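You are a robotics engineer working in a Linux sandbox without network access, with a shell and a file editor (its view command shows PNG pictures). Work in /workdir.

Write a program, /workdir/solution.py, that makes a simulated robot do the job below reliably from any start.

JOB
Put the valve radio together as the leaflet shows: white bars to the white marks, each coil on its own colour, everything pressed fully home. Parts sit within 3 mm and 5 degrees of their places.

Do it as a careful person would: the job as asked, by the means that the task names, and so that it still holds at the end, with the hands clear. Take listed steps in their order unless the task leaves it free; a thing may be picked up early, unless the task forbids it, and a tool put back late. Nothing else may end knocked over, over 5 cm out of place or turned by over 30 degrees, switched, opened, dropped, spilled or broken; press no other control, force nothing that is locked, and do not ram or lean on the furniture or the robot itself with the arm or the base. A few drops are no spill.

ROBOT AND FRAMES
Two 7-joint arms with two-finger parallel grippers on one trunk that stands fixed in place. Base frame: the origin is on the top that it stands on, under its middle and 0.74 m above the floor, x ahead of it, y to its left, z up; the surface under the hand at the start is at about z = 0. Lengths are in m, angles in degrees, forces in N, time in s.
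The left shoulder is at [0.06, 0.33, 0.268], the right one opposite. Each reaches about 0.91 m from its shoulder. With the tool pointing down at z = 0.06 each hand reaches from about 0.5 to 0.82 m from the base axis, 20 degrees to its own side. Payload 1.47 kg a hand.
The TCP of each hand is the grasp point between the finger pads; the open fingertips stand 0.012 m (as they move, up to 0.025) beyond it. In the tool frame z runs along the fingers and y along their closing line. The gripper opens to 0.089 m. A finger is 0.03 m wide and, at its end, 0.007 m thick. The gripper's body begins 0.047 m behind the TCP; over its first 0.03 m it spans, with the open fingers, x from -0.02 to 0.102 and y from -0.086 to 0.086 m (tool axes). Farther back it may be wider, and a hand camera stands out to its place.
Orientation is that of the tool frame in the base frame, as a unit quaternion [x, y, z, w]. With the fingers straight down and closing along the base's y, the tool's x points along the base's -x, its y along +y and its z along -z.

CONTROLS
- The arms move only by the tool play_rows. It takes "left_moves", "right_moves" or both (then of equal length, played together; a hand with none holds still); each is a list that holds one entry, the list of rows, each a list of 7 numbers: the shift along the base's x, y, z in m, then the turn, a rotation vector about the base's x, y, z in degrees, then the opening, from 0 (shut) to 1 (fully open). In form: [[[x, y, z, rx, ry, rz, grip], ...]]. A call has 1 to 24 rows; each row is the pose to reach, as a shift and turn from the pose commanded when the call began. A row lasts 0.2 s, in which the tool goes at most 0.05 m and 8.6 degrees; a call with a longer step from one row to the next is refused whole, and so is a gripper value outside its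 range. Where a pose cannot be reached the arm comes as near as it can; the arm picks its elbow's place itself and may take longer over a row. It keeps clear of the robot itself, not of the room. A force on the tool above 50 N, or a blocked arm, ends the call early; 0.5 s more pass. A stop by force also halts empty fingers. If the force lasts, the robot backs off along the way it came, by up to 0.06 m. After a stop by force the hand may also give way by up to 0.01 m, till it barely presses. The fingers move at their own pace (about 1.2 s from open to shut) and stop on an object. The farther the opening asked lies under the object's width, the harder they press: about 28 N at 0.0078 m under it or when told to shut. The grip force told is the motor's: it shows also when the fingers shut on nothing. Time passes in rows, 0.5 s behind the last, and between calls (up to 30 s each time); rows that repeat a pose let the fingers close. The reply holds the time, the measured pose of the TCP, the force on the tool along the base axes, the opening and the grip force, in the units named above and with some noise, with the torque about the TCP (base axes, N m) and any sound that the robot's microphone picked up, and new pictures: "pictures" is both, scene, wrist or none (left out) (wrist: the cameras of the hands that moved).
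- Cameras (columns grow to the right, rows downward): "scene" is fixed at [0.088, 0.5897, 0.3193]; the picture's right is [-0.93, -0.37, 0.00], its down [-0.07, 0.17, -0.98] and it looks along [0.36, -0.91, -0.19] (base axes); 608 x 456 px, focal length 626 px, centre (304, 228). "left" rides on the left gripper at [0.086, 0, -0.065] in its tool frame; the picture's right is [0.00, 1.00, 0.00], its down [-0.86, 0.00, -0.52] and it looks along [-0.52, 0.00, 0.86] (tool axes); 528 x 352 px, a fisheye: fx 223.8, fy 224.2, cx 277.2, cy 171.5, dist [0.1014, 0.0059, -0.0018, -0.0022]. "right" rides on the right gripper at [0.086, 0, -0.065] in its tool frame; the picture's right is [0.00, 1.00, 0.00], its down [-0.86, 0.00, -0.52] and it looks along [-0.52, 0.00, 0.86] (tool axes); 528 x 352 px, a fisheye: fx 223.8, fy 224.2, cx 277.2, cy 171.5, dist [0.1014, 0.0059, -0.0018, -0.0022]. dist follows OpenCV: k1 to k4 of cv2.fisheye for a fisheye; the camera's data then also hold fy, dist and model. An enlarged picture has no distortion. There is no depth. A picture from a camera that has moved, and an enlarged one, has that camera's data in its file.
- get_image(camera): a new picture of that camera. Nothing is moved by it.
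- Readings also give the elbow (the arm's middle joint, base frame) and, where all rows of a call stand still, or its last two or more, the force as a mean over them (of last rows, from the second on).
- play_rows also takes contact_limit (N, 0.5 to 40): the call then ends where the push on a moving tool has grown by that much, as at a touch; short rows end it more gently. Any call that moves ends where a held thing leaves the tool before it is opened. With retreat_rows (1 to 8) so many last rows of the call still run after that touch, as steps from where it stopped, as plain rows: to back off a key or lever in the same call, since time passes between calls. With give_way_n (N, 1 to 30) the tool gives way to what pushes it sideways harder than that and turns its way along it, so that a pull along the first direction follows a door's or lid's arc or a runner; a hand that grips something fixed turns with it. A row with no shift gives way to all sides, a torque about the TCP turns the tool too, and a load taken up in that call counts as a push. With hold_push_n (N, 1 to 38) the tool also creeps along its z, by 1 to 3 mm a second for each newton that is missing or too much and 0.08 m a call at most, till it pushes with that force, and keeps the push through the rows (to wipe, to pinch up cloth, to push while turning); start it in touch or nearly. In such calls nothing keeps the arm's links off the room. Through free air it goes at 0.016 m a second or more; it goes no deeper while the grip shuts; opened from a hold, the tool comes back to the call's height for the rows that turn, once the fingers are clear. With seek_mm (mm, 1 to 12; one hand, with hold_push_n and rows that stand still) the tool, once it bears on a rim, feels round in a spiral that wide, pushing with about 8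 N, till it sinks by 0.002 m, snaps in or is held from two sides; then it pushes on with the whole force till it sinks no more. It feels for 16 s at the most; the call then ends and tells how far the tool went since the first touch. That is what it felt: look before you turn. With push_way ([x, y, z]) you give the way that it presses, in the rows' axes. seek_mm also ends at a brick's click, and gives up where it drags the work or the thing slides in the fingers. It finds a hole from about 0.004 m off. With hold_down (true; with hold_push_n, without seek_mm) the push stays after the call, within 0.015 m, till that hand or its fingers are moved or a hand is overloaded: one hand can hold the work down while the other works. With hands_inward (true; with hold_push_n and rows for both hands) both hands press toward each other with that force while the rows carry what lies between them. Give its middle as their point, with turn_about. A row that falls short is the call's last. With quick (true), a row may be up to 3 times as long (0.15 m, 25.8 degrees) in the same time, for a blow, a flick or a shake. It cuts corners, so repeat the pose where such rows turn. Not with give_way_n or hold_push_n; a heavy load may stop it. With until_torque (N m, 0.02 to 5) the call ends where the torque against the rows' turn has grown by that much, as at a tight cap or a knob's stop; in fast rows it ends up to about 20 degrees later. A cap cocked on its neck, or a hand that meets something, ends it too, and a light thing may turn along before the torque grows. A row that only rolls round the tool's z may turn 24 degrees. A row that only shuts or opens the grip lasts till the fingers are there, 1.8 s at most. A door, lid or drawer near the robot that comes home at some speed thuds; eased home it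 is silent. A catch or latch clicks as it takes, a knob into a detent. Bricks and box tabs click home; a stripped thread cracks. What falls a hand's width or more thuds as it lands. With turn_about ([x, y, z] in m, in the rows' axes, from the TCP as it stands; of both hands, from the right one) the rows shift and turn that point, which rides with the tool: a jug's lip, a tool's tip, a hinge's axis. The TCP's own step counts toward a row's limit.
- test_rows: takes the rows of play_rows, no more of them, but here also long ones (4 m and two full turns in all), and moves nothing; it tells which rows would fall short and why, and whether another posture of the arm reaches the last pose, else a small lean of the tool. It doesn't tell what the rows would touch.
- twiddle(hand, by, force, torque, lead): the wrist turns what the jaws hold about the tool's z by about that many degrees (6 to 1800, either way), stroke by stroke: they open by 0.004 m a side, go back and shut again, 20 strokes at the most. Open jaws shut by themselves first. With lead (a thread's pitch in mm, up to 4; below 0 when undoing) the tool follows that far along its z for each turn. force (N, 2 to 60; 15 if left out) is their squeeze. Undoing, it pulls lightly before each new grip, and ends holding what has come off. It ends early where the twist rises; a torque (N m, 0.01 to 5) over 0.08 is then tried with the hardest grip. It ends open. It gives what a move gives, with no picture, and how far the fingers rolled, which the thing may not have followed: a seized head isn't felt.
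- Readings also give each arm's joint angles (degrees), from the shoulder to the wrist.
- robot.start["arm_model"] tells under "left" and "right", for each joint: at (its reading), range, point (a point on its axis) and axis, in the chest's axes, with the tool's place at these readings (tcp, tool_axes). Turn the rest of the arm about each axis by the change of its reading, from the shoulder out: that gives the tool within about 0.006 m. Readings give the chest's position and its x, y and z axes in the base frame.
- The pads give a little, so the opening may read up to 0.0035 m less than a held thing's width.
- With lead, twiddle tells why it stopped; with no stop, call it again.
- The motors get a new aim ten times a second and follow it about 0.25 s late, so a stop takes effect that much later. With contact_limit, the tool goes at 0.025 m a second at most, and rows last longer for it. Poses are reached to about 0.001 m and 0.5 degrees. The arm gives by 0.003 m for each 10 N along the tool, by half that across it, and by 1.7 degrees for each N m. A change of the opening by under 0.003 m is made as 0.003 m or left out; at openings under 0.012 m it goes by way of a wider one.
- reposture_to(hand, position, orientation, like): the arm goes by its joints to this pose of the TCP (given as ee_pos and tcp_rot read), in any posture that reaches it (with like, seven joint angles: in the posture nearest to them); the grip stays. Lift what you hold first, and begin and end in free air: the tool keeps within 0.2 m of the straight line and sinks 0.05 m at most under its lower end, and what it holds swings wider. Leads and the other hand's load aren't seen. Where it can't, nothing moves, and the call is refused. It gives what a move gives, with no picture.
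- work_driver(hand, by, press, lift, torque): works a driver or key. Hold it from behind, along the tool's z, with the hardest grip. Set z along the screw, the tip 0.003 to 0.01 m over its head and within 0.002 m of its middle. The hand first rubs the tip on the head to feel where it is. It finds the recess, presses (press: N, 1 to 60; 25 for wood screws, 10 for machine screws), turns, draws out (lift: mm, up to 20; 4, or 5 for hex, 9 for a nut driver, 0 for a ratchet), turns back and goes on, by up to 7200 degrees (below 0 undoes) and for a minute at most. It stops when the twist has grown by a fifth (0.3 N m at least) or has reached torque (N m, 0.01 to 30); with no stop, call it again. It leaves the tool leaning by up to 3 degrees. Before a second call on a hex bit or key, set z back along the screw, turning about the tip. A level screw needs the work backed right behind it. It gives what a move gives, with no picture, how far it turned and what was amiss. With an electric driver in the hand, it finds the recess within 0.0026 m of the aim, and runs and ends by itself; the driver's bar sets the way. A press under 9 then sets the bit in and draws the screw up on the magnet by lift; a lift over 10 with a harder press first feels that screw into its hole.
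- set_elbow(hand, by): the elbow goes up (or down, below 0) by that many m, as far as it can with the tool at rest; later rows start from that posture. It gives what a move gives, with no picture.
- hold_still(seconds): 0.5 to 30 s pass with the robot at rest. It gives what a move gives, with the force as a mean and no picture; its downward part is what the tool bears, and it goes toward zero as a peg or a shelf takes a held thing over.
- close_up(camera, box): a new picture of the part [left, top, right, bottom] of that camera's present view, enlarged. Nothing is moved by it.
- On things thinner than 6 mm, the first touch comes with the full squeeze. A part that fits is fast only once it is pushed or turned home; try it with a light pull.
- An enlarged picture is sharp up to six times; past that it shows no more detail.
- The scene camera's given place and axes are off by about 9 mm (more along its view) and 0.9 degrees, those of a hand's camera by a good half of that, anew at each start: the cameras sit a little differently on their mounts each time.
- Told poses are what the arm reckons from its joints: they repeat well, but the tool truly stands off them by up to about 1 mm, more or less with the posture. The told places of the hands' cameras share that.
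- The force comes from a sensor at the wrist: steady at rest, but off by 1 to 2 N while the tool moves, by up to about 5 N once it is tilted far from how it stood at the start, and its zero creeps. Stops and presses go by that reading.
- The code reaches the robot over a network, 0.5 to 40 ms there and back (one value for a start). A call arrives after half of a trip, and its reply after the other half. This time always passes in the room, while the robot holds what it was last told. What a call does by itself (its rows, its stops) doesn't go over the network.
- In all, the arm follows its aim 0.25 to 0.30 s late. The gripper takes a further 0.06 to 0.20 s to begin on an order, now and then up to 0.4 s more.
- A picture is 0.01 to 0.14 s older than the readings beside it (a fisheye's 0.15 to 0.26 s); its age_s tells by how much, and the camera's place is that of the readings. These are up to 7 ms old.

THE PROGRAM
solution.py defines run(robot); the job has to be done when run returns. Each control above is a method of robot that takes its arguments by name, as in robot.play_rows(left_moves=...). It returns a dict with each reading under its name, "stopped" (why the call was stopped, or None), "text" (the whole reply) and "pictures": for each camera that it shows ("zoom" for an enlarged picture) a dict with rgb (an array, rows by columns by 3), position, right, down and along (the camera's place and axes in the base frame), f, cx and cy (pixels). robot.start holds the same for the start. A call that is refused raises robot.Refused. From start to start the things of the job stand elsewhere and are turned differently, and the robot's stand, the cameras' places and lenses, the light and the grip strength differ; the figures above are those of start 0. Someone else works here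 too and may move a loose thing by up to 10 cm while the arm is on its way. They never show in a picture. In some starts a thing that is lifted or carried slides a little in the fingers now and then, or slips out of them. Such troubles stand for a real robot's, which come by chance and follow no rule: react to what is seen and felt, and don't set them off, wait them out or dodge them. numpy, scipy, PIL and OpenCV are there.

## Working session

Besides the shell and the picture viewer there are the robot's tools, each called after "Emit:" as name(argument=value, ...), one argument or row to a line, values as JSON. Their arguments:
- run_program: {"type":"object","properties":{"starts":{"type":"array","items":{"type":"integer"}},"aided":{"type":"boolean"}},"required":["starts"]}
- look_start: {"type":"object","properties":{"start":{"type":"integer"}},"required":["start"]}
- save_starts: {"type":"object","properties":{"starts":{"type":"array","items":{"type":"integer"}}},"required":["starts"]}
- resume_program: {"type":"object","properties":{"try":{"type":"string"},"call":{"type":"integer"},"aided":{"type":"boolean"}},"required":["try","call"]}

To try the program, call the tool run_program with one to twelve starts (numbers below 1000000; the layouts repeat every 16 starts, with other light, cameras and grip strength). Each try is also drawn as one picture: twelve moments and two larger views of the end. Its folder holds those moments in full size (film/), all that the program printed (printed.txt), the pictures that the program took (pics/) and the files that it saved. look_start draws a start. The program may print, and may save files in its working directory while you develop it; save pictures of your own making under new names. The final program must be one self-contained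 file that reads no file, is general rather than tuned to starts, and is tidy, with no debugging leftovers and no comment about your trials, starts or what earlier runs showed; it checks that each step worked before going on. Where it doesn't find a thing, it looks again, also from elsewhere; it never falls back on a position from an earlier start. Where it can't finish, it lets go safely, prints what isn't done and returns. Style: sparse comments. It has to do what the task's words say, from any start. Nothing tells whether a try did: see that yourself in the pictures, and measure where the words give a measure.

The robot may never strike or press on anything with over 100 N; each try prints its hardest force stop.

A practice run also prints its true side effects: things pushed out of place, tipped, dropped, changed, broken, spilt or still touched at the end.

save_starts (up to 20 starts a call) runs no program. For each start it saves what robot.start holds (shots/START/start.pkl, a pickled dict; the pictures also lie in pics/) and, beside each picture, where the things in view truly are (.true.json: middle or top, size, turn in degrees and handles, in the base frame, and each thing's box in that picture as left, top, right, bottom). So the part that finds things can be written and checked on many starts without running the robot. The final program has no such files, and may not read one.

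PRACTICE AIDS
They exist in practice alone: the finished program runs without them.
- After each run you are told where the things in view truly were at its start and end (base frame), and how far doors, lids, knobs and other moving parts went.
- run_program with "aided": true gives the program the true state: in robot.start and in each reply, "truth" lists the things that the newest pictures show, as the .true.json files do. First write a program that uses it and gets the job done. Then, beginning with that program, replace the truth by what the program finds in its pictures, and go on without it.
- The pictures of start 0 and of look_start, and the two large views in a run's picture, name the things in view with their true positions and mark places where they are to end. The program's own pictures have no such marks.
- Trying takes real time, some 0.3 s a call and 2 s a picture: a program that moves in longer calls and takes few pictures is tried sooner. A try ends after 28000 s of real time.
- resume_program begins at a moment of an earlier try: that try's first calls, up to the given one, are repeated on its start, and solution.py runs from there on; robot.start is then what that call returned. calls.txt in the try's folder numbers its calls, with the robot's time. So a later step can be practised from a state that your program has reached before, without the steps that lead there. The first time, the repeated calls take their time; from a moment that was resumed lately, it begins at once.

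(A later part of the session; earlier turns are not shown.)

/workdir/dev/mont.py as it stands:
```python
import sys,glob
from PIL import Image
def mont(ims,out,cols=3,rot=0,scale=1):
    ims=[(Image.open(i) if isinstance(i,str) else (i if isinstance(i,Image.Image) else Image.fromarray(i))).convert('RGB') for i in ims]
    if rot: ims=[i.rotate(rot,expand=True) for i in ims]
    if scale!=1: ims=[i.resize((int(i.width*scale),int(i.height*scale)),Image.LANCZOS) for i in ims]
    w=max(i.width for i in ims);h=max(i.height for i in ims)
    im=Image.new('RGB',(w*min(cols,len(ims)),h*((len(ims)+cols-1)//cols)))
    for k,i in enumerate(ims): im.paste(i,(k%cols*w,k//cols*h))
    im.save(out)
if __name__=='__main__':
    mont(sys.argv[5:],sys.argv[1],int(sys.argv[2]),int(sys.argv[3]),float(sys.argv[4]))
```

View /workdir/start0/pics/000_right.png

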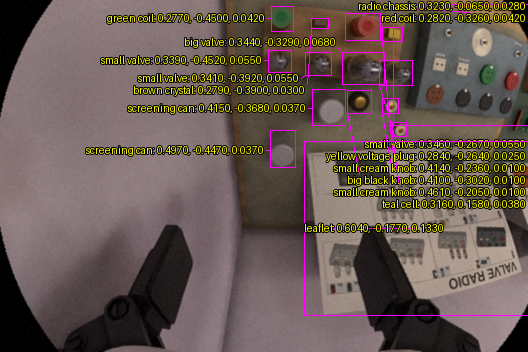

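```bash
cd /workdir; ls v runs/005_start0 runs/010_start0 runs/010_start0/film; python - <<'E'
import pickle,json,numpy as np
for s in range(16):
    S=pickle.load(open(f'shots/{s}/start.pkl','rb'))
    th={}
    for c in('right','left','scene'):
        for t in json.load(open(f'shots/{s}/pics/000_{c}.true.json'))['things']: th[(t['name'],tuple(t['centre']))]=t
    print(s,'L',S['left_ee_pos'],'R',S['right_ee_pos'],S['right_joint angles'])
    print('   ',' '.join(f"{''.join(w[:3] for w in k[0].split())}({k[1][0]*1e3:.0f},{k[1][1]*1e3:.0f}{','+str(int(t['yaw'])) if k[0] in('big valve','leaflet') else ''})" for k,t in sorted(th.items())))
print(S.keys()); print(S['text'])
E
```

```text
runs/005_start0:
S.pkl
calls.txt
film
film.png
pics
printed.txt
solution.py

runs/010_start0:
S.pkl
calls.txt
film
film.png
log.txt
pics
printed.txt
solution.py

runs/010_start0/film:
00_0s.png
01_18s.png
02_39s.png
03_55s.png
04_71s.png
05_88s.png
06_99s.png
07_116s.png
08_139s.png
09_168s.png
10_197s.png
11_224s.png

v:
a.png
all_left.png
all_right.png
all_scene.png
b.png
0 L [0.3865, -0.0636, 0.2814] R [0.4085, -0.4573, 0.3571] [-62.4, -25.5, 32.6, 115.8, 13.5, 86.2, 146.7]
    bigblakno(410,-302) bigval(344,-329,88) brocry(279,-390) grecoi(277,-450) lea(604,-177,-86) radcha(323,-65) redcoi(282,-326) scrcan(415,-368) scrcan(497,-447) smacrekno(414,-236) smacrekno(461,-205) smaval(339,-452) smaval(341,-392) smaval(346,-267) teacel(316,158) yelvolplu(284,-264)
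1 L [0.4555, -0.0811, 0.3006] R [0.4466, -0.4596, 0.2757] [-76.3, -22.3, 50.1, 122.5, 17.7, 73.0, 146.2]
    bigblakno(428,-295) bigval(296,-343,90) brocry(234,-407) grecoi(234,-467) lea(608,-135,-90) radcha(323,-65) redcoi(234,-343) scrcan(438,-469) scrcan(449,-384) smacrekno(374,-241) smacrekno(467,-133) smaval(296,-467) smaval(296,-407) smaval(296,-281) valblo(265,-374) yelvolplu(234,-281)
2 L [0.3835, -0.0775, 0.3024] R [0.3436, -0.4599, 0.2887] [-57.9, -37.2, 25.4, 136.3, 15.4, 78.6, 139.7]
    bigblakno(405,-299) bigval(301,-323,88) brocry(237,-386) grecoi(236,-446) lea(596,-243,-89) radcha(323,-65) redcoi(239,-322) scrcan(380,-455) scrcan(411,-384) smacrekno(398,-238) smacrekno(470,-168) smaval(298,-447) smaval(299,-387) smaval(302,-261) valblo(269,-354) yelvolplu(240,-260)
3 L [0.514, -0.0212, 0.2754] R [0.1525, -0.6085, 0.2989] [-70.3, -36.7, -1.1, 137.6, -0.6, 79.2, 109.1]
    bigblakno(387,-449) bigval(173,-484,118) brocry(148,-569) grecoi(175,-622) greconboa(360,50) radcha(273,-215) redcoi(118,-512) scrcan(313,-461) scrcan(411,-577) smacrekno(408,-374) smacrekno(409,-276) smaval(145,-429) smaval(203,-540) smaval(230,-594) valblo(160,-525) yelvolplu(90,-457)
4 L [0.4626, -0.0119, 0.2652] R [0.385, -0.4611, 0.3378] [-60.7, -29.6, 29.4, 122.5, 14.1, 84.0, 143.9]
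    bigblakno(384,-450) bigval(264,-473,65) brocry(180,-505) grecoi(155,-559) greconboa(410,100) radcha(323,-165) redcoi(207,-447) scrcan(445,-584) scrcan(453,-473) smacrekno(440,-344) smacrekno(457,-268) smaval(211,-585) smaval(236,-531) smaval(290,-417) teacel(316,58) yelvolplu(234,-391)
5 L [0.3862, -0.0596, 0.3109] R [0.4136, -0.4264, 0.3305] [-61.2, -28.3, 35.7, 121.1, 16.2, 82.8, 149.0]
    bigblakno(454,-317) bigval(233,-355,103) brocry(188,-431) grecoi(202,-490) lea(602,-125,-88) radcha(323,-65) redcoi(173,-369) scrcan(356,-341) scrcan(389,-467) smacrekno(332,-275) smacrekno(439,-169) smaval(219,-294) smaval(248,-417) smaval(262,-475) teacel(316,158) yelvolplu(159,-309)
6 L [0.4583, -0.0575, 0.2324] R [0.3295, -0.3683, 0.363] [-54.2, -47.3, 27.0, 127.6, 19.6, 95.9, 147.1]
    bigblakno(455,-182) bigval(278,-369,82) brocry(208,-424) grecoi(199,-483) lea(617,-197,-93) radcha(323,-65) redcoi(217,-360) scrcan(368,-362) scrcan(464,-359) smacrekno(368,-300) smacrekno(438,-240) smaval(261,-492) smaval(269,-433) smaval(287,-308) teacel(316,158) yelvolplu(226,-299)
7 L [0.3867, -0.0598, 0.3047] R [0.2638, -0.3799, 0.3273] [-60.0, -62.1, 23.4, 140.1, 20.9, 99.2, 134.9]
    bigblakno(407,-309) bigval(285,-352,71) brocry(205,-393) grecoi(186,-450) radcha(323,-65) redcoi(226,-332) scrcan(425,-483) scrcan(441,-384) smacrekno(451,-110) smacrekno(464,-294) smaval(245,-470) smaval(264,-413) smaval(305,-294) teacel(316,158) valblo(245,-372) yelvolplu(246,-274)
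8 L [0.4619, -0.0253, 0.3525] R [0.3172, -0.4444, 0.3362] [-58.6, -43.1, 22.6, 132.0, 15.2, 88.8, 137.8]
    bigblakno(430,-288) bigval(344,-347,91) brocry(283,-412) grecoi(285,-472) lea(609,-141,-94) radcha(323,-65) redcoi(282,-348) scrcan(434,-363) scrcan(481,-445) smacrekno(408,-233) smacrekno(457,-133) smaval(343,-285) smaval(345,-411) smaval(347,-471) valblo(314,-378) yelvolplu(281,-286)
9 L [0.3859, -0.0644, 0.2972] R [0.2921, -0.4116, 0.257] [-59.1, -55.6, 28.1, 149.3, 23.1, 83.4, 135.0]
    bigblakno(440,-307) bigval(326,-368,90) brocry(264,-432) grecoi(264,-492) radcha(323,-65) redcoi(264,-368) scrcan(406,-481) scrcan(454,-377) smacrekno(417,-249) smacrekno(474,-168) smaval(326,-492) smaval(326,-432) smaval(327,-306) teacel(316,158) valblo(295,-399) yelvolplu(265,-306)
10 L [0.4556, -0.0823, 0.2905] R [0.2557, -0.3862, 0.3051] [-59.8, -64.3, 23.2, 144.9, 21.0, 96.9, 133.4]
    bigblakno(438,-299) bigval(337,-343,85) brocry(270,-401) grecoi(264,-461) lea(597,-180,-92) radcha(323,-65) redcoi(275,-337) scrcan(420,-380) scrcan(503,-474) smacrekno(424,-250) smacrekno(449,-183) smaval(326,-466) smaval(331,-407) smaval(343,-281) valblo(304,-371) yelvolplu(281,-276)
11 L [0.3845, -0.0751, 0.3062] R [0.1533, -0.6094, 0.3589] [-91.7, -36.6, 13.4, 126.7, 8.1, 89.2, 99.1]
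    bigblakno(294,-506) bigval(146,-487,113) brocry(115,-570) grecoi(138,-625) greconboa(360,50) radcha(273,-215) redcoi(89,-512) scrcan(370,-629) scrcan(389,-522) smacrekno(292,-401) smacrekno(341,-389) smaval(122,-430) smaval(172,-546) smaval(195,-601) teacel(266,8) yelvolplu(65,-455)
12 L [0.4538, -0.0913, 0.2548] R [0.2902, -0.3601, 0.3333] [-66.5, -62.8, 29.8, 136.2, 26.9, 101.8, 134.1]
    bigblakno(366,-305) bigval(257,-323,94) brocry(200,-391) grecoi(204,-451) lea(606,-179,-86) radcha(323,-65) redcoi(195,-327) scrcan(361,-446) scrcan(431,-366) smacrekno(363,-255) smacrekno(450,-288) smaval(253,-261) smaval(261,-387) smaval(265,-447) valblo(228,-356) yelvolplu(191,-265)
13 L [0.3877, -0.056, 0.3055] R [0.3796, -0.4567, 0.3626] [-61.2, -30.4, 28.6, 118.9, 14.1, 88.3, 143.7]
    bigblakno(391,-338) bigval(264,-308,95) brocry(207,-377) grecoi(213,-437) lea(629,-97,-92) radcha(323,-65) redcoi(202,-313) scrcan(343,-486) scrcan(531,-366) smacrekno(475,-265) smacrekno(477,-125) smaval(259,-246) smaval(269,-372) smaval(274,-431) teacel(316,158) yelvolplu(197,-251)
14 L [0.46, -0.0498, 0.2551] R [0.153, -0.6086, 0.3538] [-73.0, -35.6, 1.0, 127.9, 0.6, 87.7, 107.7]
    bigblakno(374,-471) bigval(139,-492,121) boares(360,50) brocry(119,-579) grecoi(150,-630) greconboa(360,50) radcha(273,-215) redcoi(86,-524) scrcan(306,-451) scrcan(325,-598) smacrekno(380,-410) smacrekno(401,-348) smaval(107,-439) smaval(172,-547) smaval(203,-598) yelvolplu(54,-471)
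15 L [0.4602, -0.0522, 0.2327] R [0.399, -0.4184, 0.3445] [-61.4, -31.9, 34.5, 121.0, 17.4, 86.3, 147.7]
    bigblakno(350,-283) bigval(272,-313,96) brocry(217,-383) grecoi(223,-443) lea(608,-256,-96) radcha(323,-65) redcoi(210,-320) scrcan(380,-492) scrcan(416,-380) smacrekno(446,-260) smacrekno(458,-186) smaval(265,-252) smaval(278,-377) smaval(285,-437) teacel(316,158) yelvolplu(203,-258)
dict_keys(['stopped', 'text', 'time', 'left_ee_pos', 'left_tcp_rot', 'left_contact_force', 'left_ft_torque', 'left_width', 'left_grip_force', 'left_joint angles', 'left_elbow', 'right_ee_pos', 'right_tcp_rot', 'right_contact_force', 'right_ft_torque', 'right_width', 'right_grip_force', 'right_joint angles', 'right_elbow', 'chest position', 'chest axes', 'head pan, tilt', 'pictures', 'arm_model'])
time: 0.0
left_ee_pos: [0.4602, -0.0522, 0.2327]
left_tcp_rot: [0.0, 1.0, 0.0, 0.0]
left_contact_force: [0.0, 0.0, 0.0]
left_ft_torque: [0.0, 0.0, 0.0]
left_width: 0.0889
left_grip_force: 0.1
left_joint angles: [39.8, 15.9, 4.4, 96.1, -1.3, 68.0, -135.4]
left_elbow: [0.1581, 0.243, 0.5359]
right_ee_pos: [0.399, -0.4184, 0.3445]
right_tcp_rot: [0.001, 1.0, 0.0, 0.0]
right_contact_force: [0.0, 0.0, 0.0]
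right_ft_torque: [0.0, 0.0, 0.0]
right_width: 0.0889
right_grip_force: 0.1
right_joint angles: [-61.4, -31.9, 34.5, 121.0, 17.4, 86.3, 147.7]
right_elbow: [0.0301, -0.2119, 0.5401]
chest position: [0.0, 0.0, 0.2679]
chest axes: [[1.0, 0.0, 0.0], [0.0, 1.0, 0.0], [0.0, 0.0, 1.0]]
head pan, tilt: [-19.4, 59.1]
```

View /workdir/runs/010_start0/film.png

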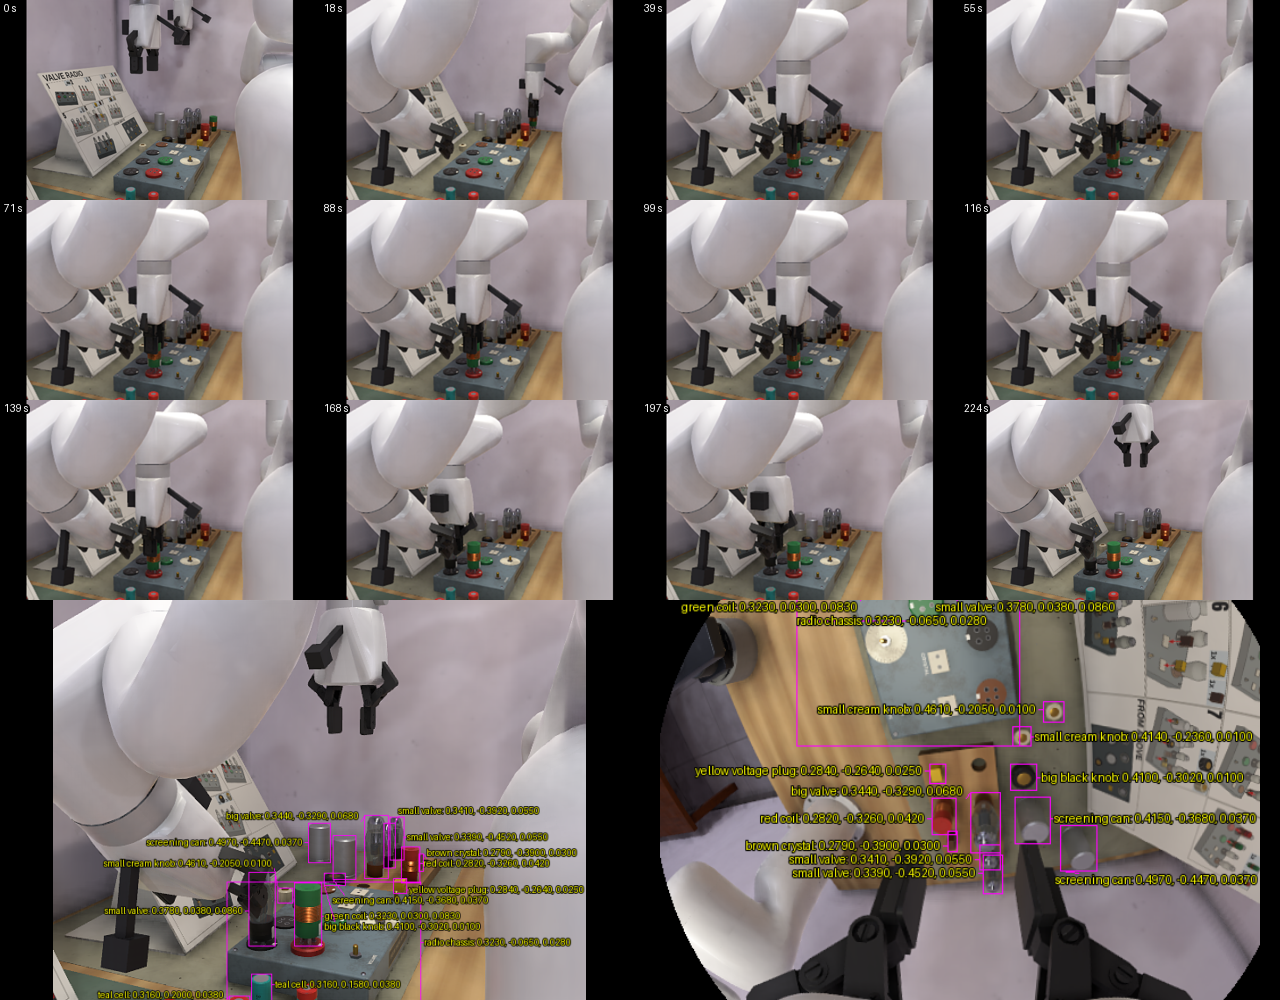

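View /workdir/v/all_right.png

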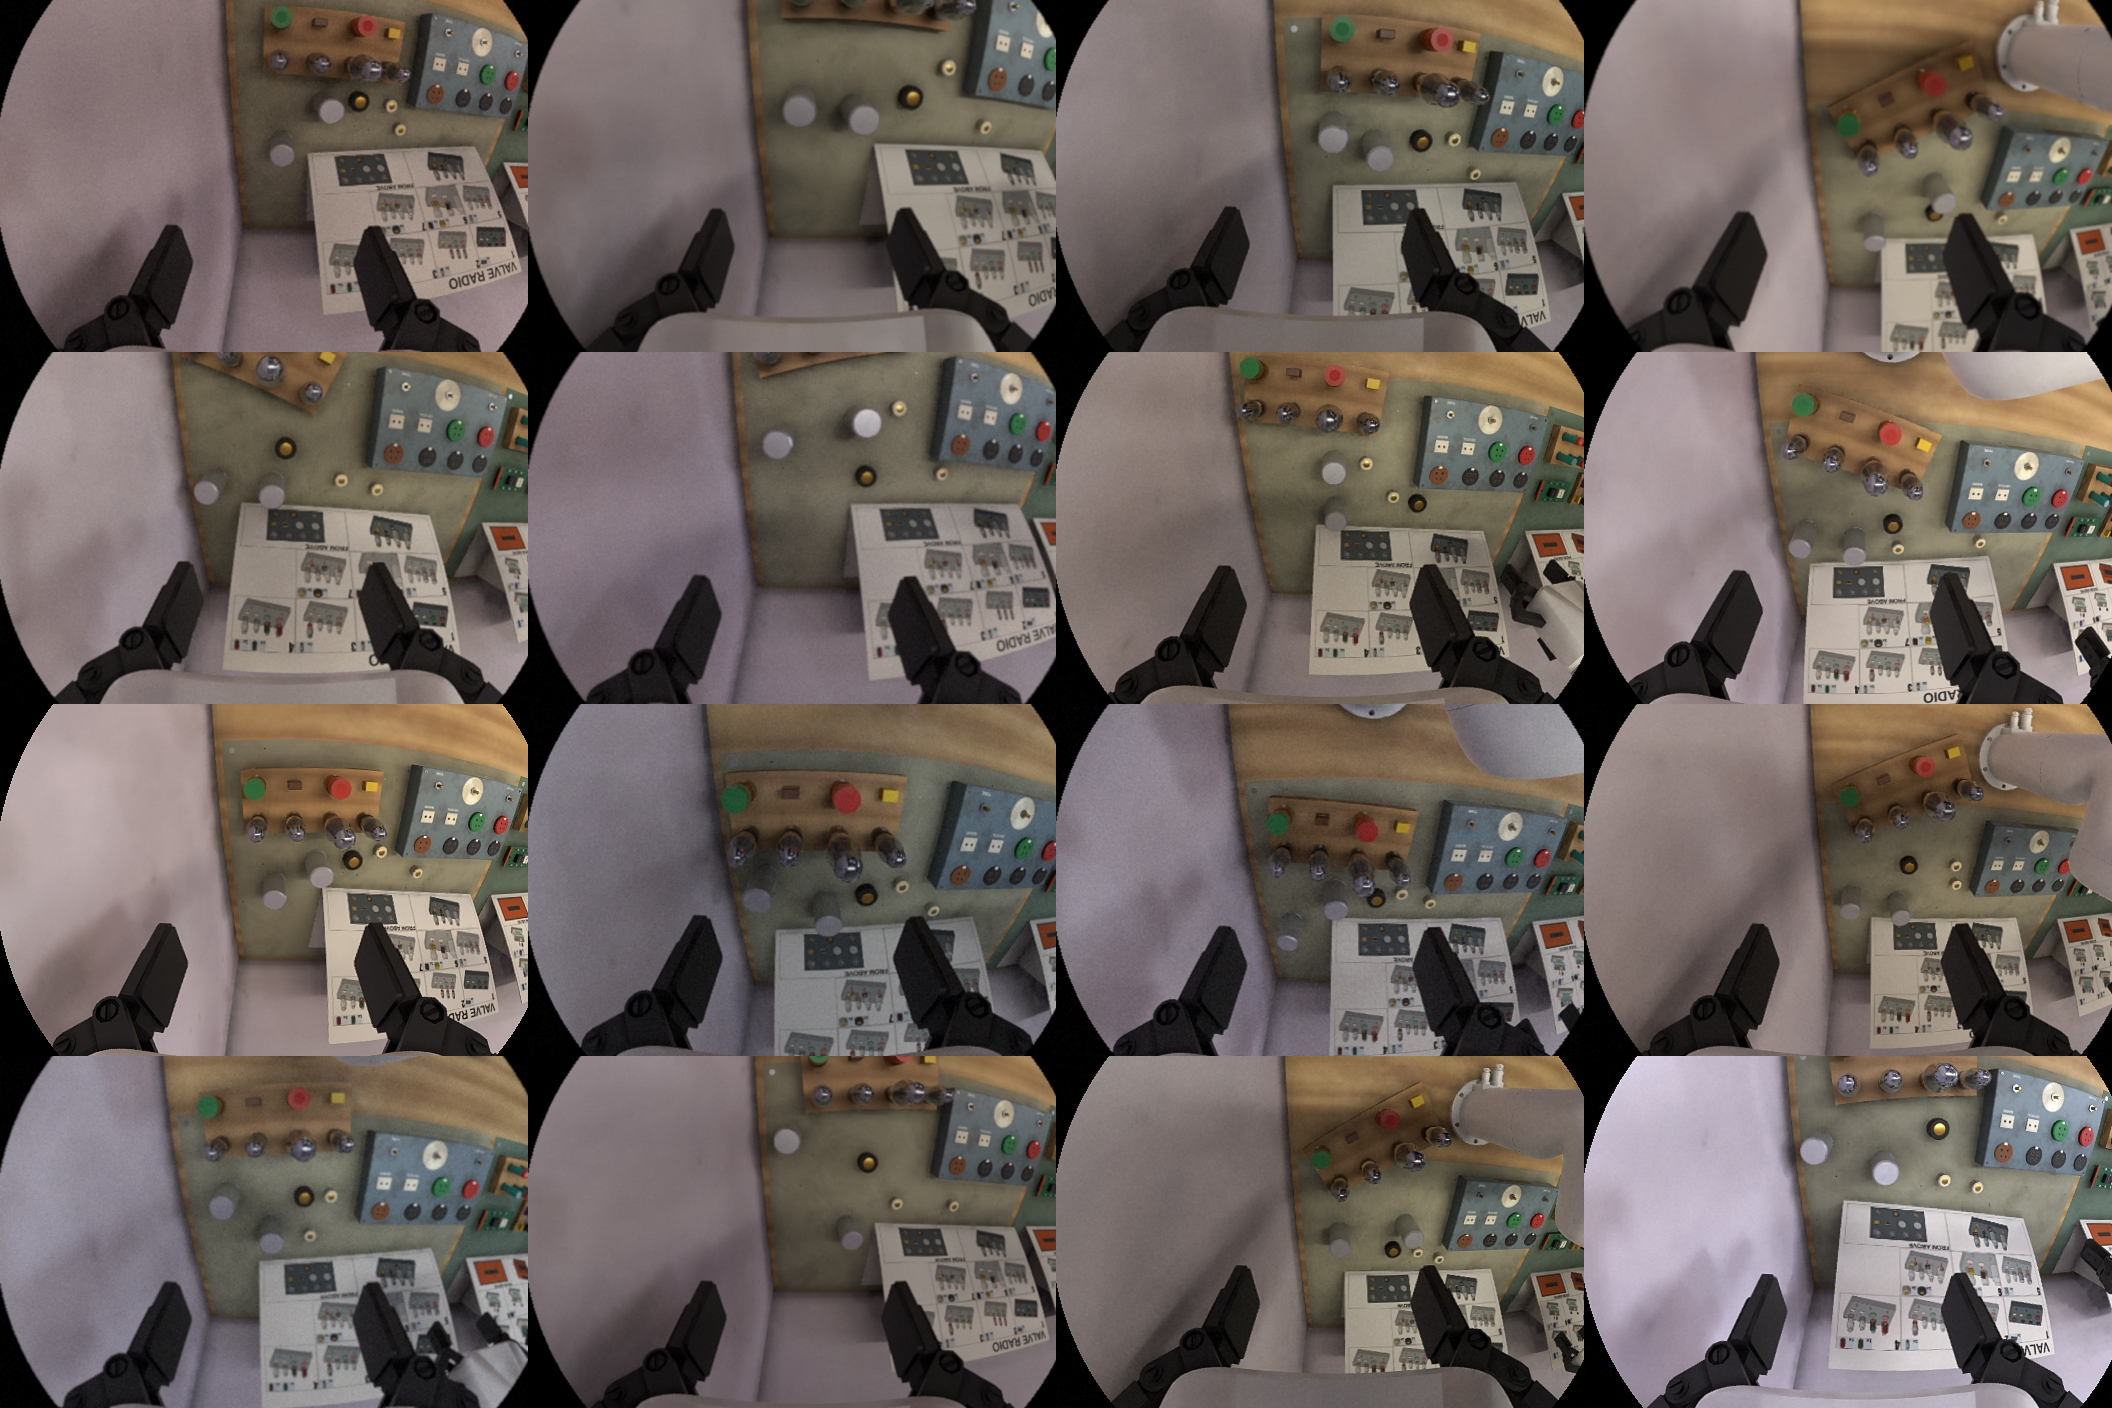

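```bash
cd /workdir; sed -n '/^def run/,$p' runs/010_start0/solution.py; cut -c1-230 runs/010_start0/log.txt | tail -60
```

```text
def run(robot):
  try:
    global VERB
    VERB=False
    L=Arm(robot,'left'); A=Arm(robot,'right')
    jump(L,[0.378,0.14,0.3],ori(-90,-45)); jump(L,[0.378,0.14,0.14],ori(-90,-45)); jump(A,[0.4,-0.3,0.35],ori(10,0))
    def push(n,rows=10,**kw):
        o=robot.play_rows(right_moves=[[[0,0,0,0,0,0,A.g]]*rows],hold_push_n=n,**kw); A.last=o; return o
    rel=lambda: ((A.last['right_ee_pos']-T)*1e3).round(1)
    for name,P,z,w,D,yaw in (('green',RED-0.124*U,0.08,0.04,[0,96,30],0),('v1',RED+0.062*(U+Bk),0.08,0.045,[55,104,25],90)):
        A.go(g=w/0.089); jump(A,P+0.22*Z,ori(yaw+BY))
        o=A.go(P+(z+0.02)*Z); o=A.go(P+z*Z,contact_limit=8)
        o=A.go(g=0); log(name,'grip',((o['right_ee_pos']-P-z*Z)*1e3).round(1)); o=A.go(P+(z+0.02)*Z,step=0.005); A.go(P+0.23*Z)
        T=C+np.array(D)/1000+[0,0,z]
        if name=='green': jump(A,[0.35,-0.3,0.3],ori(20))
        jump(A,[T[0],T[1],0.23],ori(yaw)); A.go(T+(0.02)*Z)
        side=lambda tag: shot(robot,L,cube([T[0],T[1],0.085],[0.02,0,0.05]),tag)
        still(robot,A); side(name)
        E=[(0,0),(0.6,0),(1.2,0),(1.8,0),(-0.6,0),(-1.2,0),(-1.8,0),(0,0.6),(0,1.2),(0,1.8),(0,-0.6),(0,-1.2),(0,-1.8)]
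        for e in (E if name=='green' else [(0,0),(0.7,0),(-0.7,0),(0,0.7),(0,-0.7),(0,0)]):
            e3=np.array([*e,0])/1000
            A.go(T+e3+0.016*Z); still(robot,A); out=[rel()]
            for h in (0.012,0.010,0.008):
                o=A.go(T+e3+h*Z,step=0.001); out+=[rel()[2],o['right_contact_force']]
            log(e,*out)
            if name=='v1': side(str(e))
            o=A.go(T+e3+0.018*Z,step=0.003)
        A.go(T+0.016*Z); A.go(T+0.005*Z,step=0.001); log('end',rel(),brief(A.last))
        A.go(g=w/0.089); A.go([T[0],T[1],0.22]); jump(A,[0.35,-0.2,0.3],ori(-100))
  finally:
    pickle.dump(S,open('S.pkl','wb'))
green grip [-0.6  0.5  0.2]
(0, 0) [ 0.   0.  15.9] 11.8 [-0.5, -1.5, 0.5] 10.9 [-0.6, -1.4, 2.4] 10.4 [-1.2, -1.9, 4.4]
(0.6, 0) [ 0.1 -0.3 16. ] 12.4 [0.2, -0.4, -0.2] 11.3 [-0.9, -1.0, 2.2] 10.5 [-1.3, -1.8, 4.6]
(1.2, 0) [ 0.8  0.  15.9] 12.6 [-0.1, -0.3, -0.3] 11.4 [-0.6, -0.9, 2.0] 10.6 [-1.3, -1.4, 4.7]
(1.8, 0) [ 1.5  0.1 15.8] 12.4 [-0.4, -0.2, 0.0] 11.4 [-2.5, -1.7, 2.6] 10.2 [-2.6, -2.7, 5.8]
(-0.6, 0) [-0.2  0.4 15.9] 12.5 [0.3, -0.5, 1.1] 11.2 [1.9, -0.4, 2.3] 10.5 [1.8, -1.1, 5.1]
(-1.2, 0) [-1.5  0.  15.9] 12.9 [0.5, 0.0, 0.6] 10.9 [0.6, -1.2, 2.6] 10.4 [0.7, -1.5, 5.3]
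(-1.8, 0) [-1.5  0.1 16. ] 12.5 [0.0, -0.6, 0.2] 11.7 [2.2, -0.7, 1.7] 10.7 [1.5, -1.3, 5.0]
(0, 0.6) [ 0.4  0.3 15.6] 12.7 [-1.3, -0.9, 2.3] 11.1 [-1.6, -1.4, 3.1] 10.4 [-1.9, -1.8, 5.1]
(0, 1.2) [-0.1  0.8 15.9] 12.4 [-0.4, -0.5, 0.0] 11.2 [-0.3, -2.9, 2.9] 10.7 [-0.9, -3.9, 5.1]
(0, 1.8) [ 0.3  1.4 16.5] 12.7 [-0.3, -1.0, 1.6] 12.6 [-1.7, -3.3, 6.9] 12.6 [-2.1, -5.1, 9.3]
(0, -0.6) [-0.3 -0.5 15.7] 12.3 [-0.6, 0.1, -0.1] 11.3 [-1.1, 1.5, 2.4] 10.6 [-1.6, -0.1, 4.7]
(0, -1.2) [ 0.1 -1.  15.7] 12.2 [-0.5, -0.1, -0.2] 11.2 [-1.3, 1.6, 3.0] 10.2 [-2.0, 1.0, 4.9]
(0, -1.8) [-0.4 -2.1 15.7] 12.5 [-0.3, 0.3, 0.7] 11.4 [-1.3, 1.6, 3.3] 10.7 [-0.7, 1.7, 4.2]
end [0.5 0.2 9.2] t=139.2 p=[0.3238, 0.0307, 0.1192] F=[-2.8, -3.5, 9.6] T=[-0.24, 0.16, -0.04] w=0.03 g=27.8 []
v1 grip [-0.7 -0.2  0.1]
(0, 0) [ 0.5  0.5 16.5] 12.0 [-0.3, 0.1, -0.3] 11.5 [-1.7, -0.5, 1.7] 10.0 [-1.8, -0.5, 3.9]
(0.7, 0) [ 0.9  0.2 16.4] 12.3 [-0.6, -0.2, -0.2] 11.4 [-2.0, 0.4, 2.3] 10.0 [-2.1, 0.0, 4.2]
(-0.7, 0) [-0.6 -0.2 16.3] 12.4 [-0.5, -0.1, 0.0] 10.9 [0.1, -0.2, 1.2] 10.1 [-0.4, -0.9, 3.1]
(0, 0.7) [ 0.3  1.4 16.1] 12.6 [-0.3, -0.5, -0.5] 10.6 [-1.3, -0.1, 1.5] 9.8 [-1.4, -0.8, 3.7]
(0, -0.7) [ 0.6 -0.1 16.2] 12.6 [-0.3, -0.6, -0.2] 10.6 [0.6, 1.1, 1.8] 9.6 [-0.4, -0.5, 4.5]
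(0, 0) [-0.3  0.  15.5] 11.2 [-0.1, -0.4, 0.1] 10.6 [0.0, -1.0, 2.2] 9.4 [-0.2, -1.4, 4.5]
end [0.2 0.5 6.5] t=215.7 p=[0.3785, 0.039, 0.1115] F=[-0.6, -0.2, 4.3] T=[0.07, 0.04, 0.0] w=0.0328 g=28.1 []
```

```bash
cd /workdir; ls runs/005_start0/pics | head -8; cat runs/005_start0/pics/003_zoom.json; echo; head -20 runs/010_start0/calls.txt; python - <<'E'
import pickle
for r in ('005','006','007','008','009'):
    try: S=pickle.load(open(f'runs/{r}_start0/S.pkl','rb')); print(r,[z['tag'] for z in S])
    except Exception as e: print(r,e)
print({k:v for k,v in S[0].items() if k!='rgb'})
E
cut -c1-330 runs/009_start0/log.txt | head -40
```

```text
000_left.json
000_left.png
000_right.json
000_right.png
000_scene.json
000_scene.png
006_zoom.json
006_zoom.png

1 4.9 s reposture_to
2 6.2 s reposture_to
3 8.1 s reposture_to
4 9.9 s play_rows
5 11.4 s reposture_to
6 12.7 s play_rows
7 14.3 s play_rows
8 15.9 s play_rows
9 17.6 s play_rows
10 19.2 s play_rows
11 20.7 s reposture_to
12 27.2 s reposture_to
13 28.5 s play_rows
14 29.6 s hold_still
15 29.6 s close_up
16 30.6 s play_rows
17 31.7 s hold_still
18 33.5 s play_rows
19 34.8 s play_rows
20 36.2 s play_rows
005 ['chassis', 'chassis', 'chassis', 'chassis', 'chassis_full', 'chassis', 'chassis', 'chassis', 'chassis', 'chassis', 'chassis', 'chassis', 'chassis', 'chassis', 'chassis', 'chassis_full', 'block', 'block', 'block', 'block', 'block', 'part', 'part', 'part', 'part', 'part', 'part', 'block', 'part', 'part', 'part', 'part', 'part', 'part']
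006 ['chassis', 'chassis', 'chassis', 'chassis', 'chassis', 'grip -90 1', 'own 1', 'grip -180 1', 'own 1', 'grip -180 0.6', 'own 0.6', 'grip -180 0.3', 'own 0.3', 'grip -180 0', 'own 0', 'v1', 'v1 own', 'v1 side', 'v1 hole', 'big', 'big own', 'big side', 'big hole', 'red', 'red own', 'red side', 'red hole', 'plug', 'plug own', 'plug side', 'plug hole', 'xtal', 'xtal own', 'xtal side', 'xtal hole', 'can', 'can own', 'can side', 'can hole', 'ck', 'ck own', 'ck side', 'ck hole']
007 []
008 ['v1 held', 'v1 over', 'v2 held', 'v2 over', 'v3 held', 'v3 over', 'big held', 'big over', 'red held', 'red over', 'green held', 'green over', 'can held', 'can over', 'xtal held', 'xtal over', 'plug held', 'plug over', 'ck held', 'ck over', 'bk held', 'bk over']
009 ['f', 'f', 'f', 'f', 'f', 'f', 'f', 'f', 'f', 'f', 'f', 'f', 'f', 'f', 'f', 'f', 'f', 'f', 'f', 'f', 'f', 'f', 'f', 'f', 'f', 'f', 'f', 'f', 'f', 'f', 'f', 'f', 'f', 'f', 'f', 'f', 'f', 'f', 'f', 'f', 'f', 'f', 'f', 'f', 'f', 'f', 'f', 'f', 'f', 'f', 'f', 'f', 'f', 'f', 'f', 'f', 'f']
{'tag': 'f', 'cmd': array([ 0.3789, -0.0273,  0.116 ]), 'q': array([0.70710678, 0.70710678, 0.        , 0.        ]), 'o': {'right_ee_pos': [0.379, -0.0271, 0.1169], 'right_tcp_rot': [0.706, 0.708, 0.002, 0.002], 'right_contact_force': [1.4, 0.4, 2.2], 'right_ft_torque': [0.08, -0.18, -0.01], 'right_width': 0.0324, 'right_grip_force': 27.9, 'right_joint angles': [45.2, 3.5, -1.6, 132.8, -0.2, 43.5, -46.4], 'right_elbow': [0.1099, -0.281, 0.557], "right joints allow a turn about the tool's z of": [220.0, -130.0]}}
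v1  touch [ 0.9  0.3 11.9]
 push 12 [ 2.2  2.  11.2] =[0.2, -1.3, 11.7] T=[0.01, -0.04, -0.12] w=0.0324 g=28.3 [] [0.713, 0.702, -0.002, -0.003]
 push 24 [ 3.8  5.  10.1] =[0.2, 1.1, 22.4] T=[0.01, -0.01, -0.19] w=0.0324 g=27.4 [] [0.717, 0.697, -0.001, -0.007]
 push 38 [ 3.8  8.8 -0.4] =[-0.9, 0.7, 34.6] T=[0.06, 0.0, -0.05] w=0.0324 g=27.4 [] [0.714, 0.7, 0.005, -0.012]
['chest axes', 'chest position', 'pictures', 'stopped', 'stopped in row 5 (right hand)', 'text', 'time', 'truth']
 after [ 3.8  8.8 -0.5] [-0.9, 0.9, 34.5]
 relax [ 3.8  8.7 -0.5] [-0.9, 0.7, 34.5]
v2  touch [ 0.6  0.2 12.5]
  own [ 0.6  0.2 11. ] [ 0.7  0.4 11.9] [1.4, 0.4, 2.2]  
  own [0.9 0.3 9.5] [ 0.8  0.5 11.5] [1.2, 0.0, 5.4]  
  own [1.2 0.3 8. ] [ 0.9  0.7 11.5] [0.2, -0.9, 8.4]  
  own [1.3 0.2 6.5] [ 1.   0.6 11.5] [-1.0, -0.2, 10.2]  
  own [1.1 0.1 5. ] [ 1.2  1.  11.5] [-1.9, -2.6, 14.0]  
  own [ 0.8 -0.4  3.5] [ 1.1  1.  11.5] [-1.8, -1.6, 15.6]  
  own [ 0.5 -0.7  2. ] [ 1.1  1.5 11.4] [-2.8, -1.9, 19.1]  
  own [-0.1 -1.   0.5] [ 1.2  1.8 11.3] [-2.7, -1.0, 20.3]  
  own [-0.6 -1.2 -1. ] [ 1.5  2.1 11.1] [-1.7, -0.8, 22.6]  
  own [-0.9 -1.3 -2.5] [ 1.7  2.3 10.6] [-2.0, 0.0, 24.3]  
  own [-1.2 -1.3 -4. ] [ 1.7  2.4 10.6] [-2.7, -0.4, 26.0]  
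  own [-1.7 -1.4 -5.5] [ 2.   2.7 10.3] [-1.5, -0.3, 28.2]  
  own [-2.  -1.4 -7. ] [ 2.4  3.6 10.1] [-1.6, 0.0, 29.5]  
  own [-2.3 -1.4 -8.5] [2.6 4.1 9.6] [-1.1, 0.3, 30.9]  
  own [ -2.4  -1.3 -10. ] [2.7 4.4 9.4] [-1.2, 0.9, 32.2]  
  own [ -2.6  -1.1 -11.5] [3.2 5.7 8.2] [1.0, 2.1, 30.3]  
  own [ -2.4  -0.7 -13. ] [1.7 4.5 3.1] [-0.7, 1.1, 26.9]  
  own [ -2.5  -0.4 -14.5] [1.8 4.5 3.1] [-1.8, 0.5, 29.2]  
  own [ -2.8  -0.3 -16. ] [1.9 4.6 3. ] [-2.1, -2.0, 31.7]  
  own [ -3.2  -0.7 -17.5] [1.9 4.6 2.8] [-1.9, -1.2, 34.7]  
  own [ -3.5  -0.9 -19. ] [1.8 4.9 2.3] [-2.5, -1.3, 35.6]  
  own [ -4.   -1.2 -20.5] [1.4 5.  0.8] [-1.2, -0.8, 35.6]  
['chest axes', 'chest position', 'pictures', 'stopped', 'text', 'time', 'truth']
 after [1.4 5.  0.8] [-1.4, -0.8, 35.6]
 relax [2.1 4.  0.9] [2.9, -0.9, 2.9]
v3  touch [ 0.7  0.1 10.9]
 pre [ 1.8  1.6 10.8]
 top [-1.1 -1.2 12.5]
  own [-1.1 -1.2 11. ] [-1.1 -1.1 12.5] [-0.7, -0.2, 2.8]  
  own [-1.1 -1.2  9.5] [-1.1 -0.9 12.5] [-0.7, -0.5, 5.7]  
  own [-1.2 -1.3  8. ] [-0.2 -0.9 12.4] [-1.1, -0.6, 9.0]  
  own [-1.3 -1.3  6.5] [-0.3 -0.4 12.4] [-1.4, -1.0, 10.5]  cat: runs/005_start0/pics/003_zoom.json: No such file or directory
```

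```bash
cd /workdir; cat runs/005_start0/pics/006_zoom.json; echo; sed -n '/^def run/,$p' runs/009_start0/solution.py; python - <<'E'
import sys; sys.path.insert(0,'dev')
from vis0 import *
S=pickle.load(open('runs/008_start0/S.pkl','rb'))
mont([z['rgb'] for z in S if z['tag'].split()[0] in('v1','big','red','can','xtal','plug','ck','bk')],'v/a.png',4,180,0.8)
E
```

```text
{"position": [0.2296, -0.0743, 0.2348], "right": [0.0011, 1.0, 0.002], "down": [0.8553, -0.002, 0.5182], "along": [0.5182, 0.0011, -0.8553], "f": 293.3, "cx": 264.2, "cy": 286.4, "age_s": 0.245}
def run(robot):
  try:
    global VERB
    VERB=False
    L=Arm(robot,'left'); A=Arm(robot,'right')
    jump(L,[0.33,0.25,0.35],ori(90)); jump(A,[0.4,-0.3,0.35],ori(10,0)); jump(A,[0.4,-0.3,0.35],ori(180,0))
    def push(n,rows=10,**kw):
        o=robot.play_rows(right_moves=[[[0,0,0,0,0,0,A.g]]*rows],hold_push_n=n,**kw); A.p=np.array(o['right_ee_pos']); return o
    def own(T,top=44):
        o=still(robot,A); F0=np.array(o['right_contact_force']); 
        for k in range(22):
            F=np.array(o['right_contact_force'])-F0
            o=A.go(A.p+[F[0]*0.0002,F[1]*0.0002,-min(0.0015,(top-F[2])*0.0002)])
            S.append(dict(tag='f',cmd=A.p.copy(),q=A.q.as_quat(),o={k:v for k,v in o.items() if k.startswith('right')}))
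            log('  own',((A.p-T)*1e3).round(1),((o['right_ee_pos']-T)*1e3).round(1),o['right_contact_force'],'snap' in o['text'] or '',o['stopped'] or '')
            if 'snap' in o['text'] or o['stopped']: break
    for name,P,z,w,D,mode,yaw,h in (('v1',RED+0.062*(U+Bk),0.08,0.045,[55,104,25],0,-90,0.102),('v2',RED+0.062*Bk-0.064*U,0.08,0.045,[55,38,25],1,-90,0.102),('v3',RED+0.062*Bk-0.124*U,0.08,0.045,[55,-28,25],2,-90,0.102),('green',RED-0.124*U,0.08,0.04,[0,19,30],3,0,0.076),('can',np.array([0.4158,-0.3673,0]),0.075,0.056,[0,19,40],2,180,0.073)):
        A.go(g=w/0.089); jump(A,P+0.22*Z,ori(yaw+BY))
        o=A.go(P+(z+0.02)*Z); o=A.go(P+z*Z,contact_limit=8)
        A.go(g=0); o=A.go(P+(z+0.02)*Z,step=0.005); A.go(P+0.23*Z)
        T=C+np.array(D)/1000+[0,0,z]
        if name=='can': yaw=-30
        jump(A,[T[0],T[1],0.23],ori(yaw)); A.go(T+(0.02)*Z)
        o=A.go(T-0.003*Z,contact_limit=6,step=0.004); A.p=np.array(o['right_ee_pos']); log(name,' touch',((A.p-T)*1e3).round(1))
        if mode>=2:
            push(10); log(' pre',((A.p-T)*1e3).round(1))
            A.go(g=w/0.089); T[2]+=h-z+0.025; A.go(T+0.02*Z); A.go(g=0); o=A.go(T-0.003*Z,contact_limit=4,step=0.004); A.p=np.array(o['right_ee_pos']); log(' top',((A.p-T)*1e3).round(1))
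        if mode in (0,3):
            for n in (12,24,38):
                try: o=push(n,give_way_n=1.5); log(' push',n,((A.p-T)*1e3).round(1),brief(o)[35:],o['right_tcp_rot'])
                except robot.Refused as e: log(e); break
        else: own(T)
        log(sorted(k for k in A.last if not k.startswith(('left','right'))))
        o=still(robot,A,1); log(' after',((o['right_ee_pos']-T)*1e3).round(1),o['right_contact_force'])
        o=A.go(np.array(o['right_ee_pos'])); log(' relax',((o['right_ee_pos']-T)*1e3).round(1),o['right_contact_force'])
        if mode<2: A.go(g=w/0.089)
        A.go([T[0],T[1],0.22])
  finally:
    pickle.dump(S,open('S.pkl','wb'))
```

View /workdir/v/a.png

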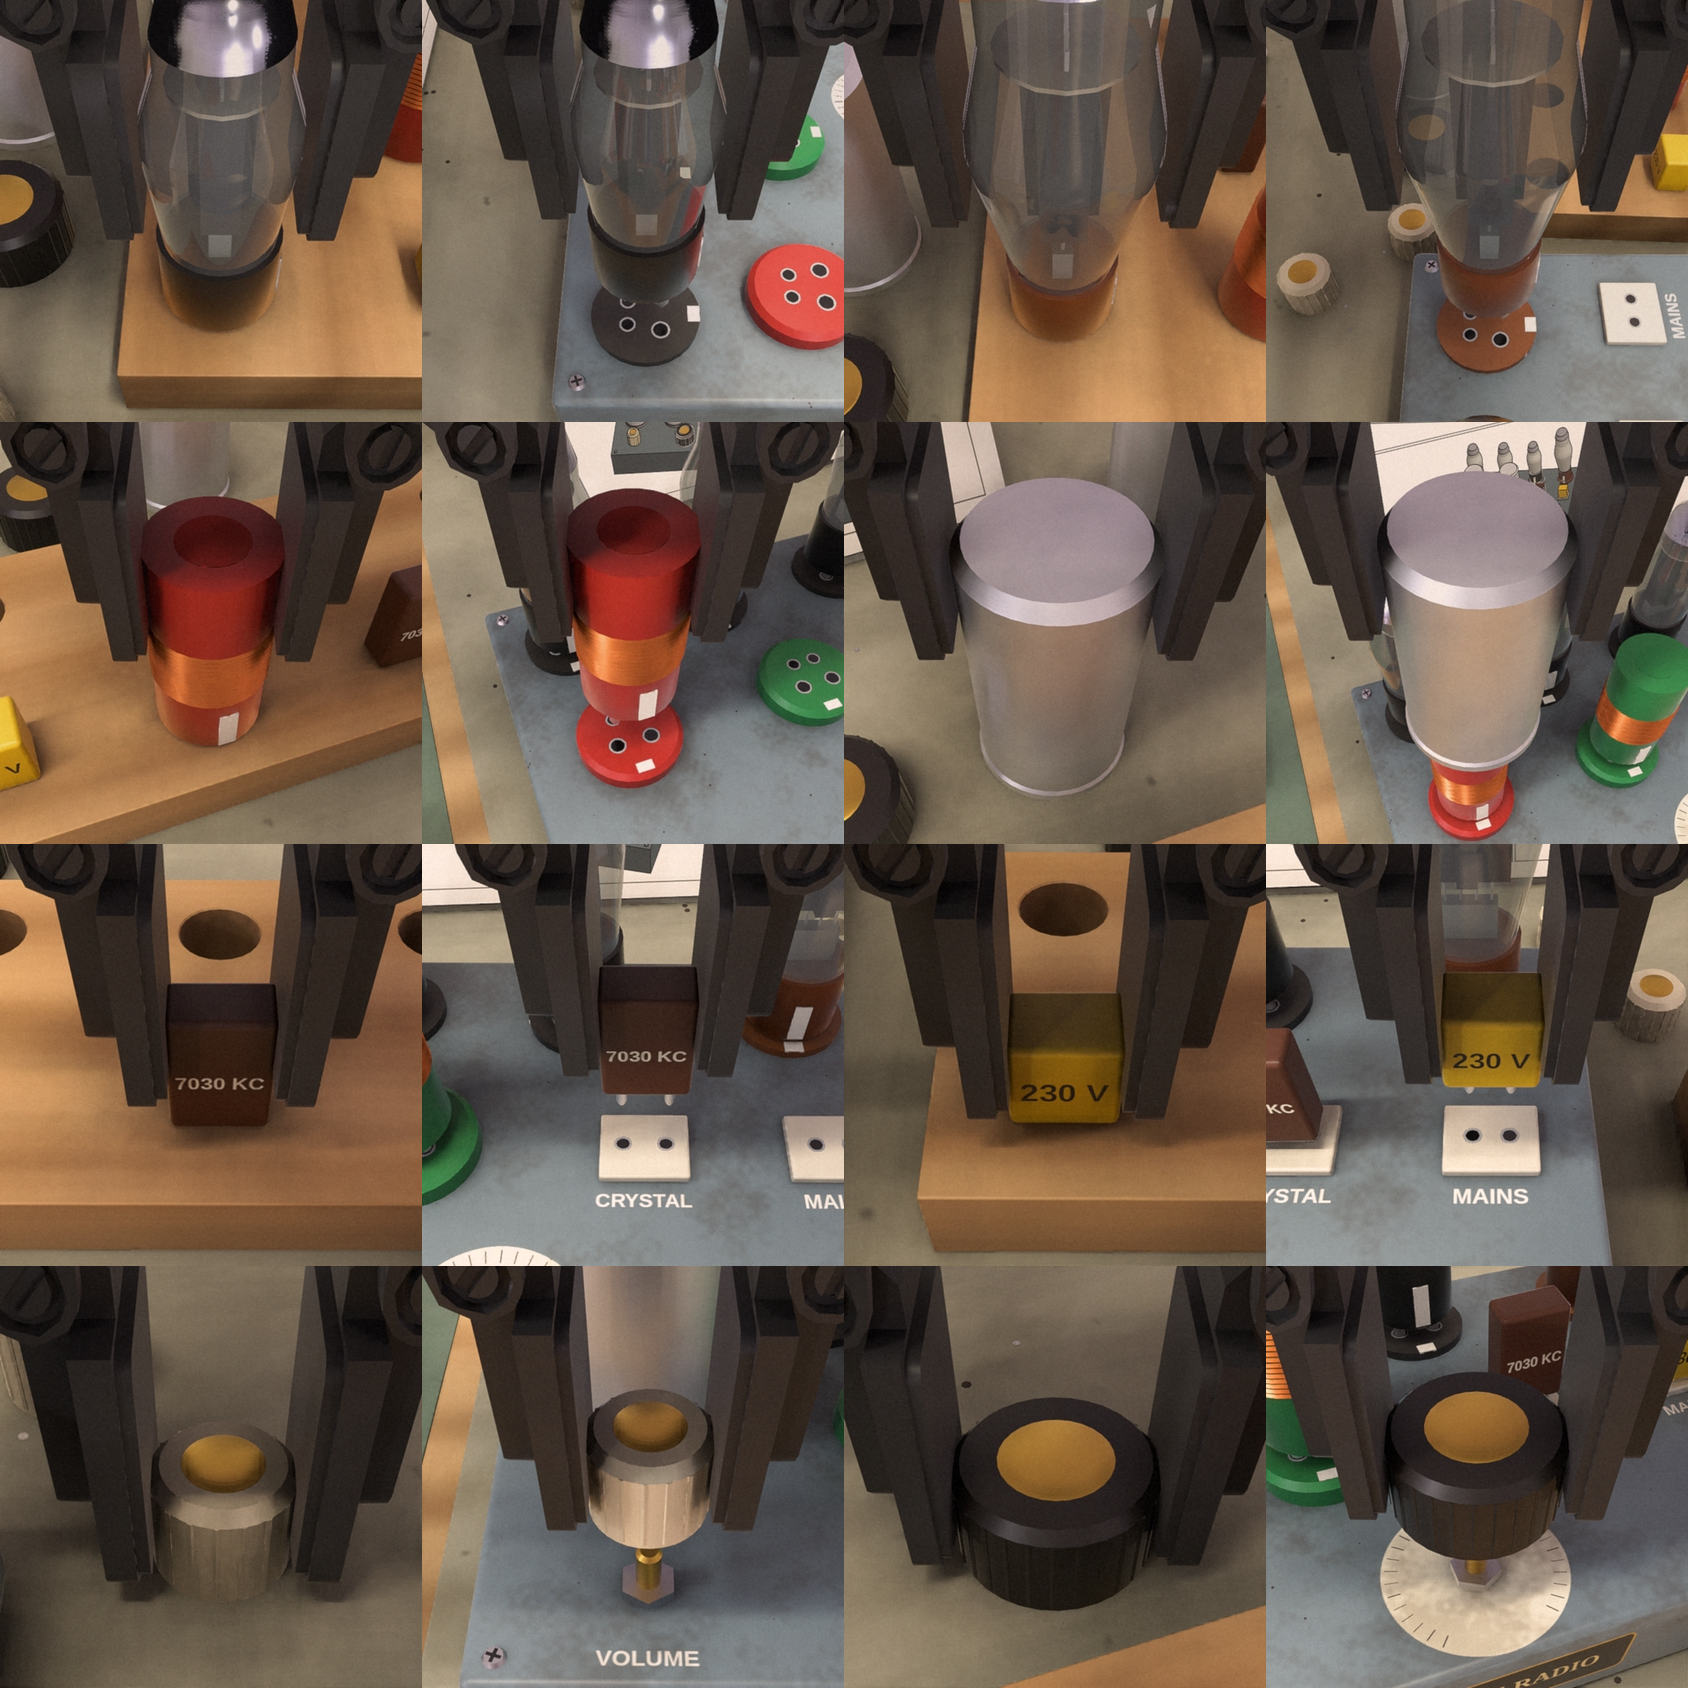

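```bash
cd /workdir; python - <<'E'
import sys; sys.path.insert(0,'dev')
from vis0 import *
S=pickle.load(open('runs/006_start0/S.pkl','rb'))
mont([z['rgb'] for z in S if z['tag'] in('v1','v1 side','big','big side','red','red side','can','can side','ck side','plug side','xtal side','xtal')],'v/a.png',4,180,0.9)
E
```

```text
(no output)
```

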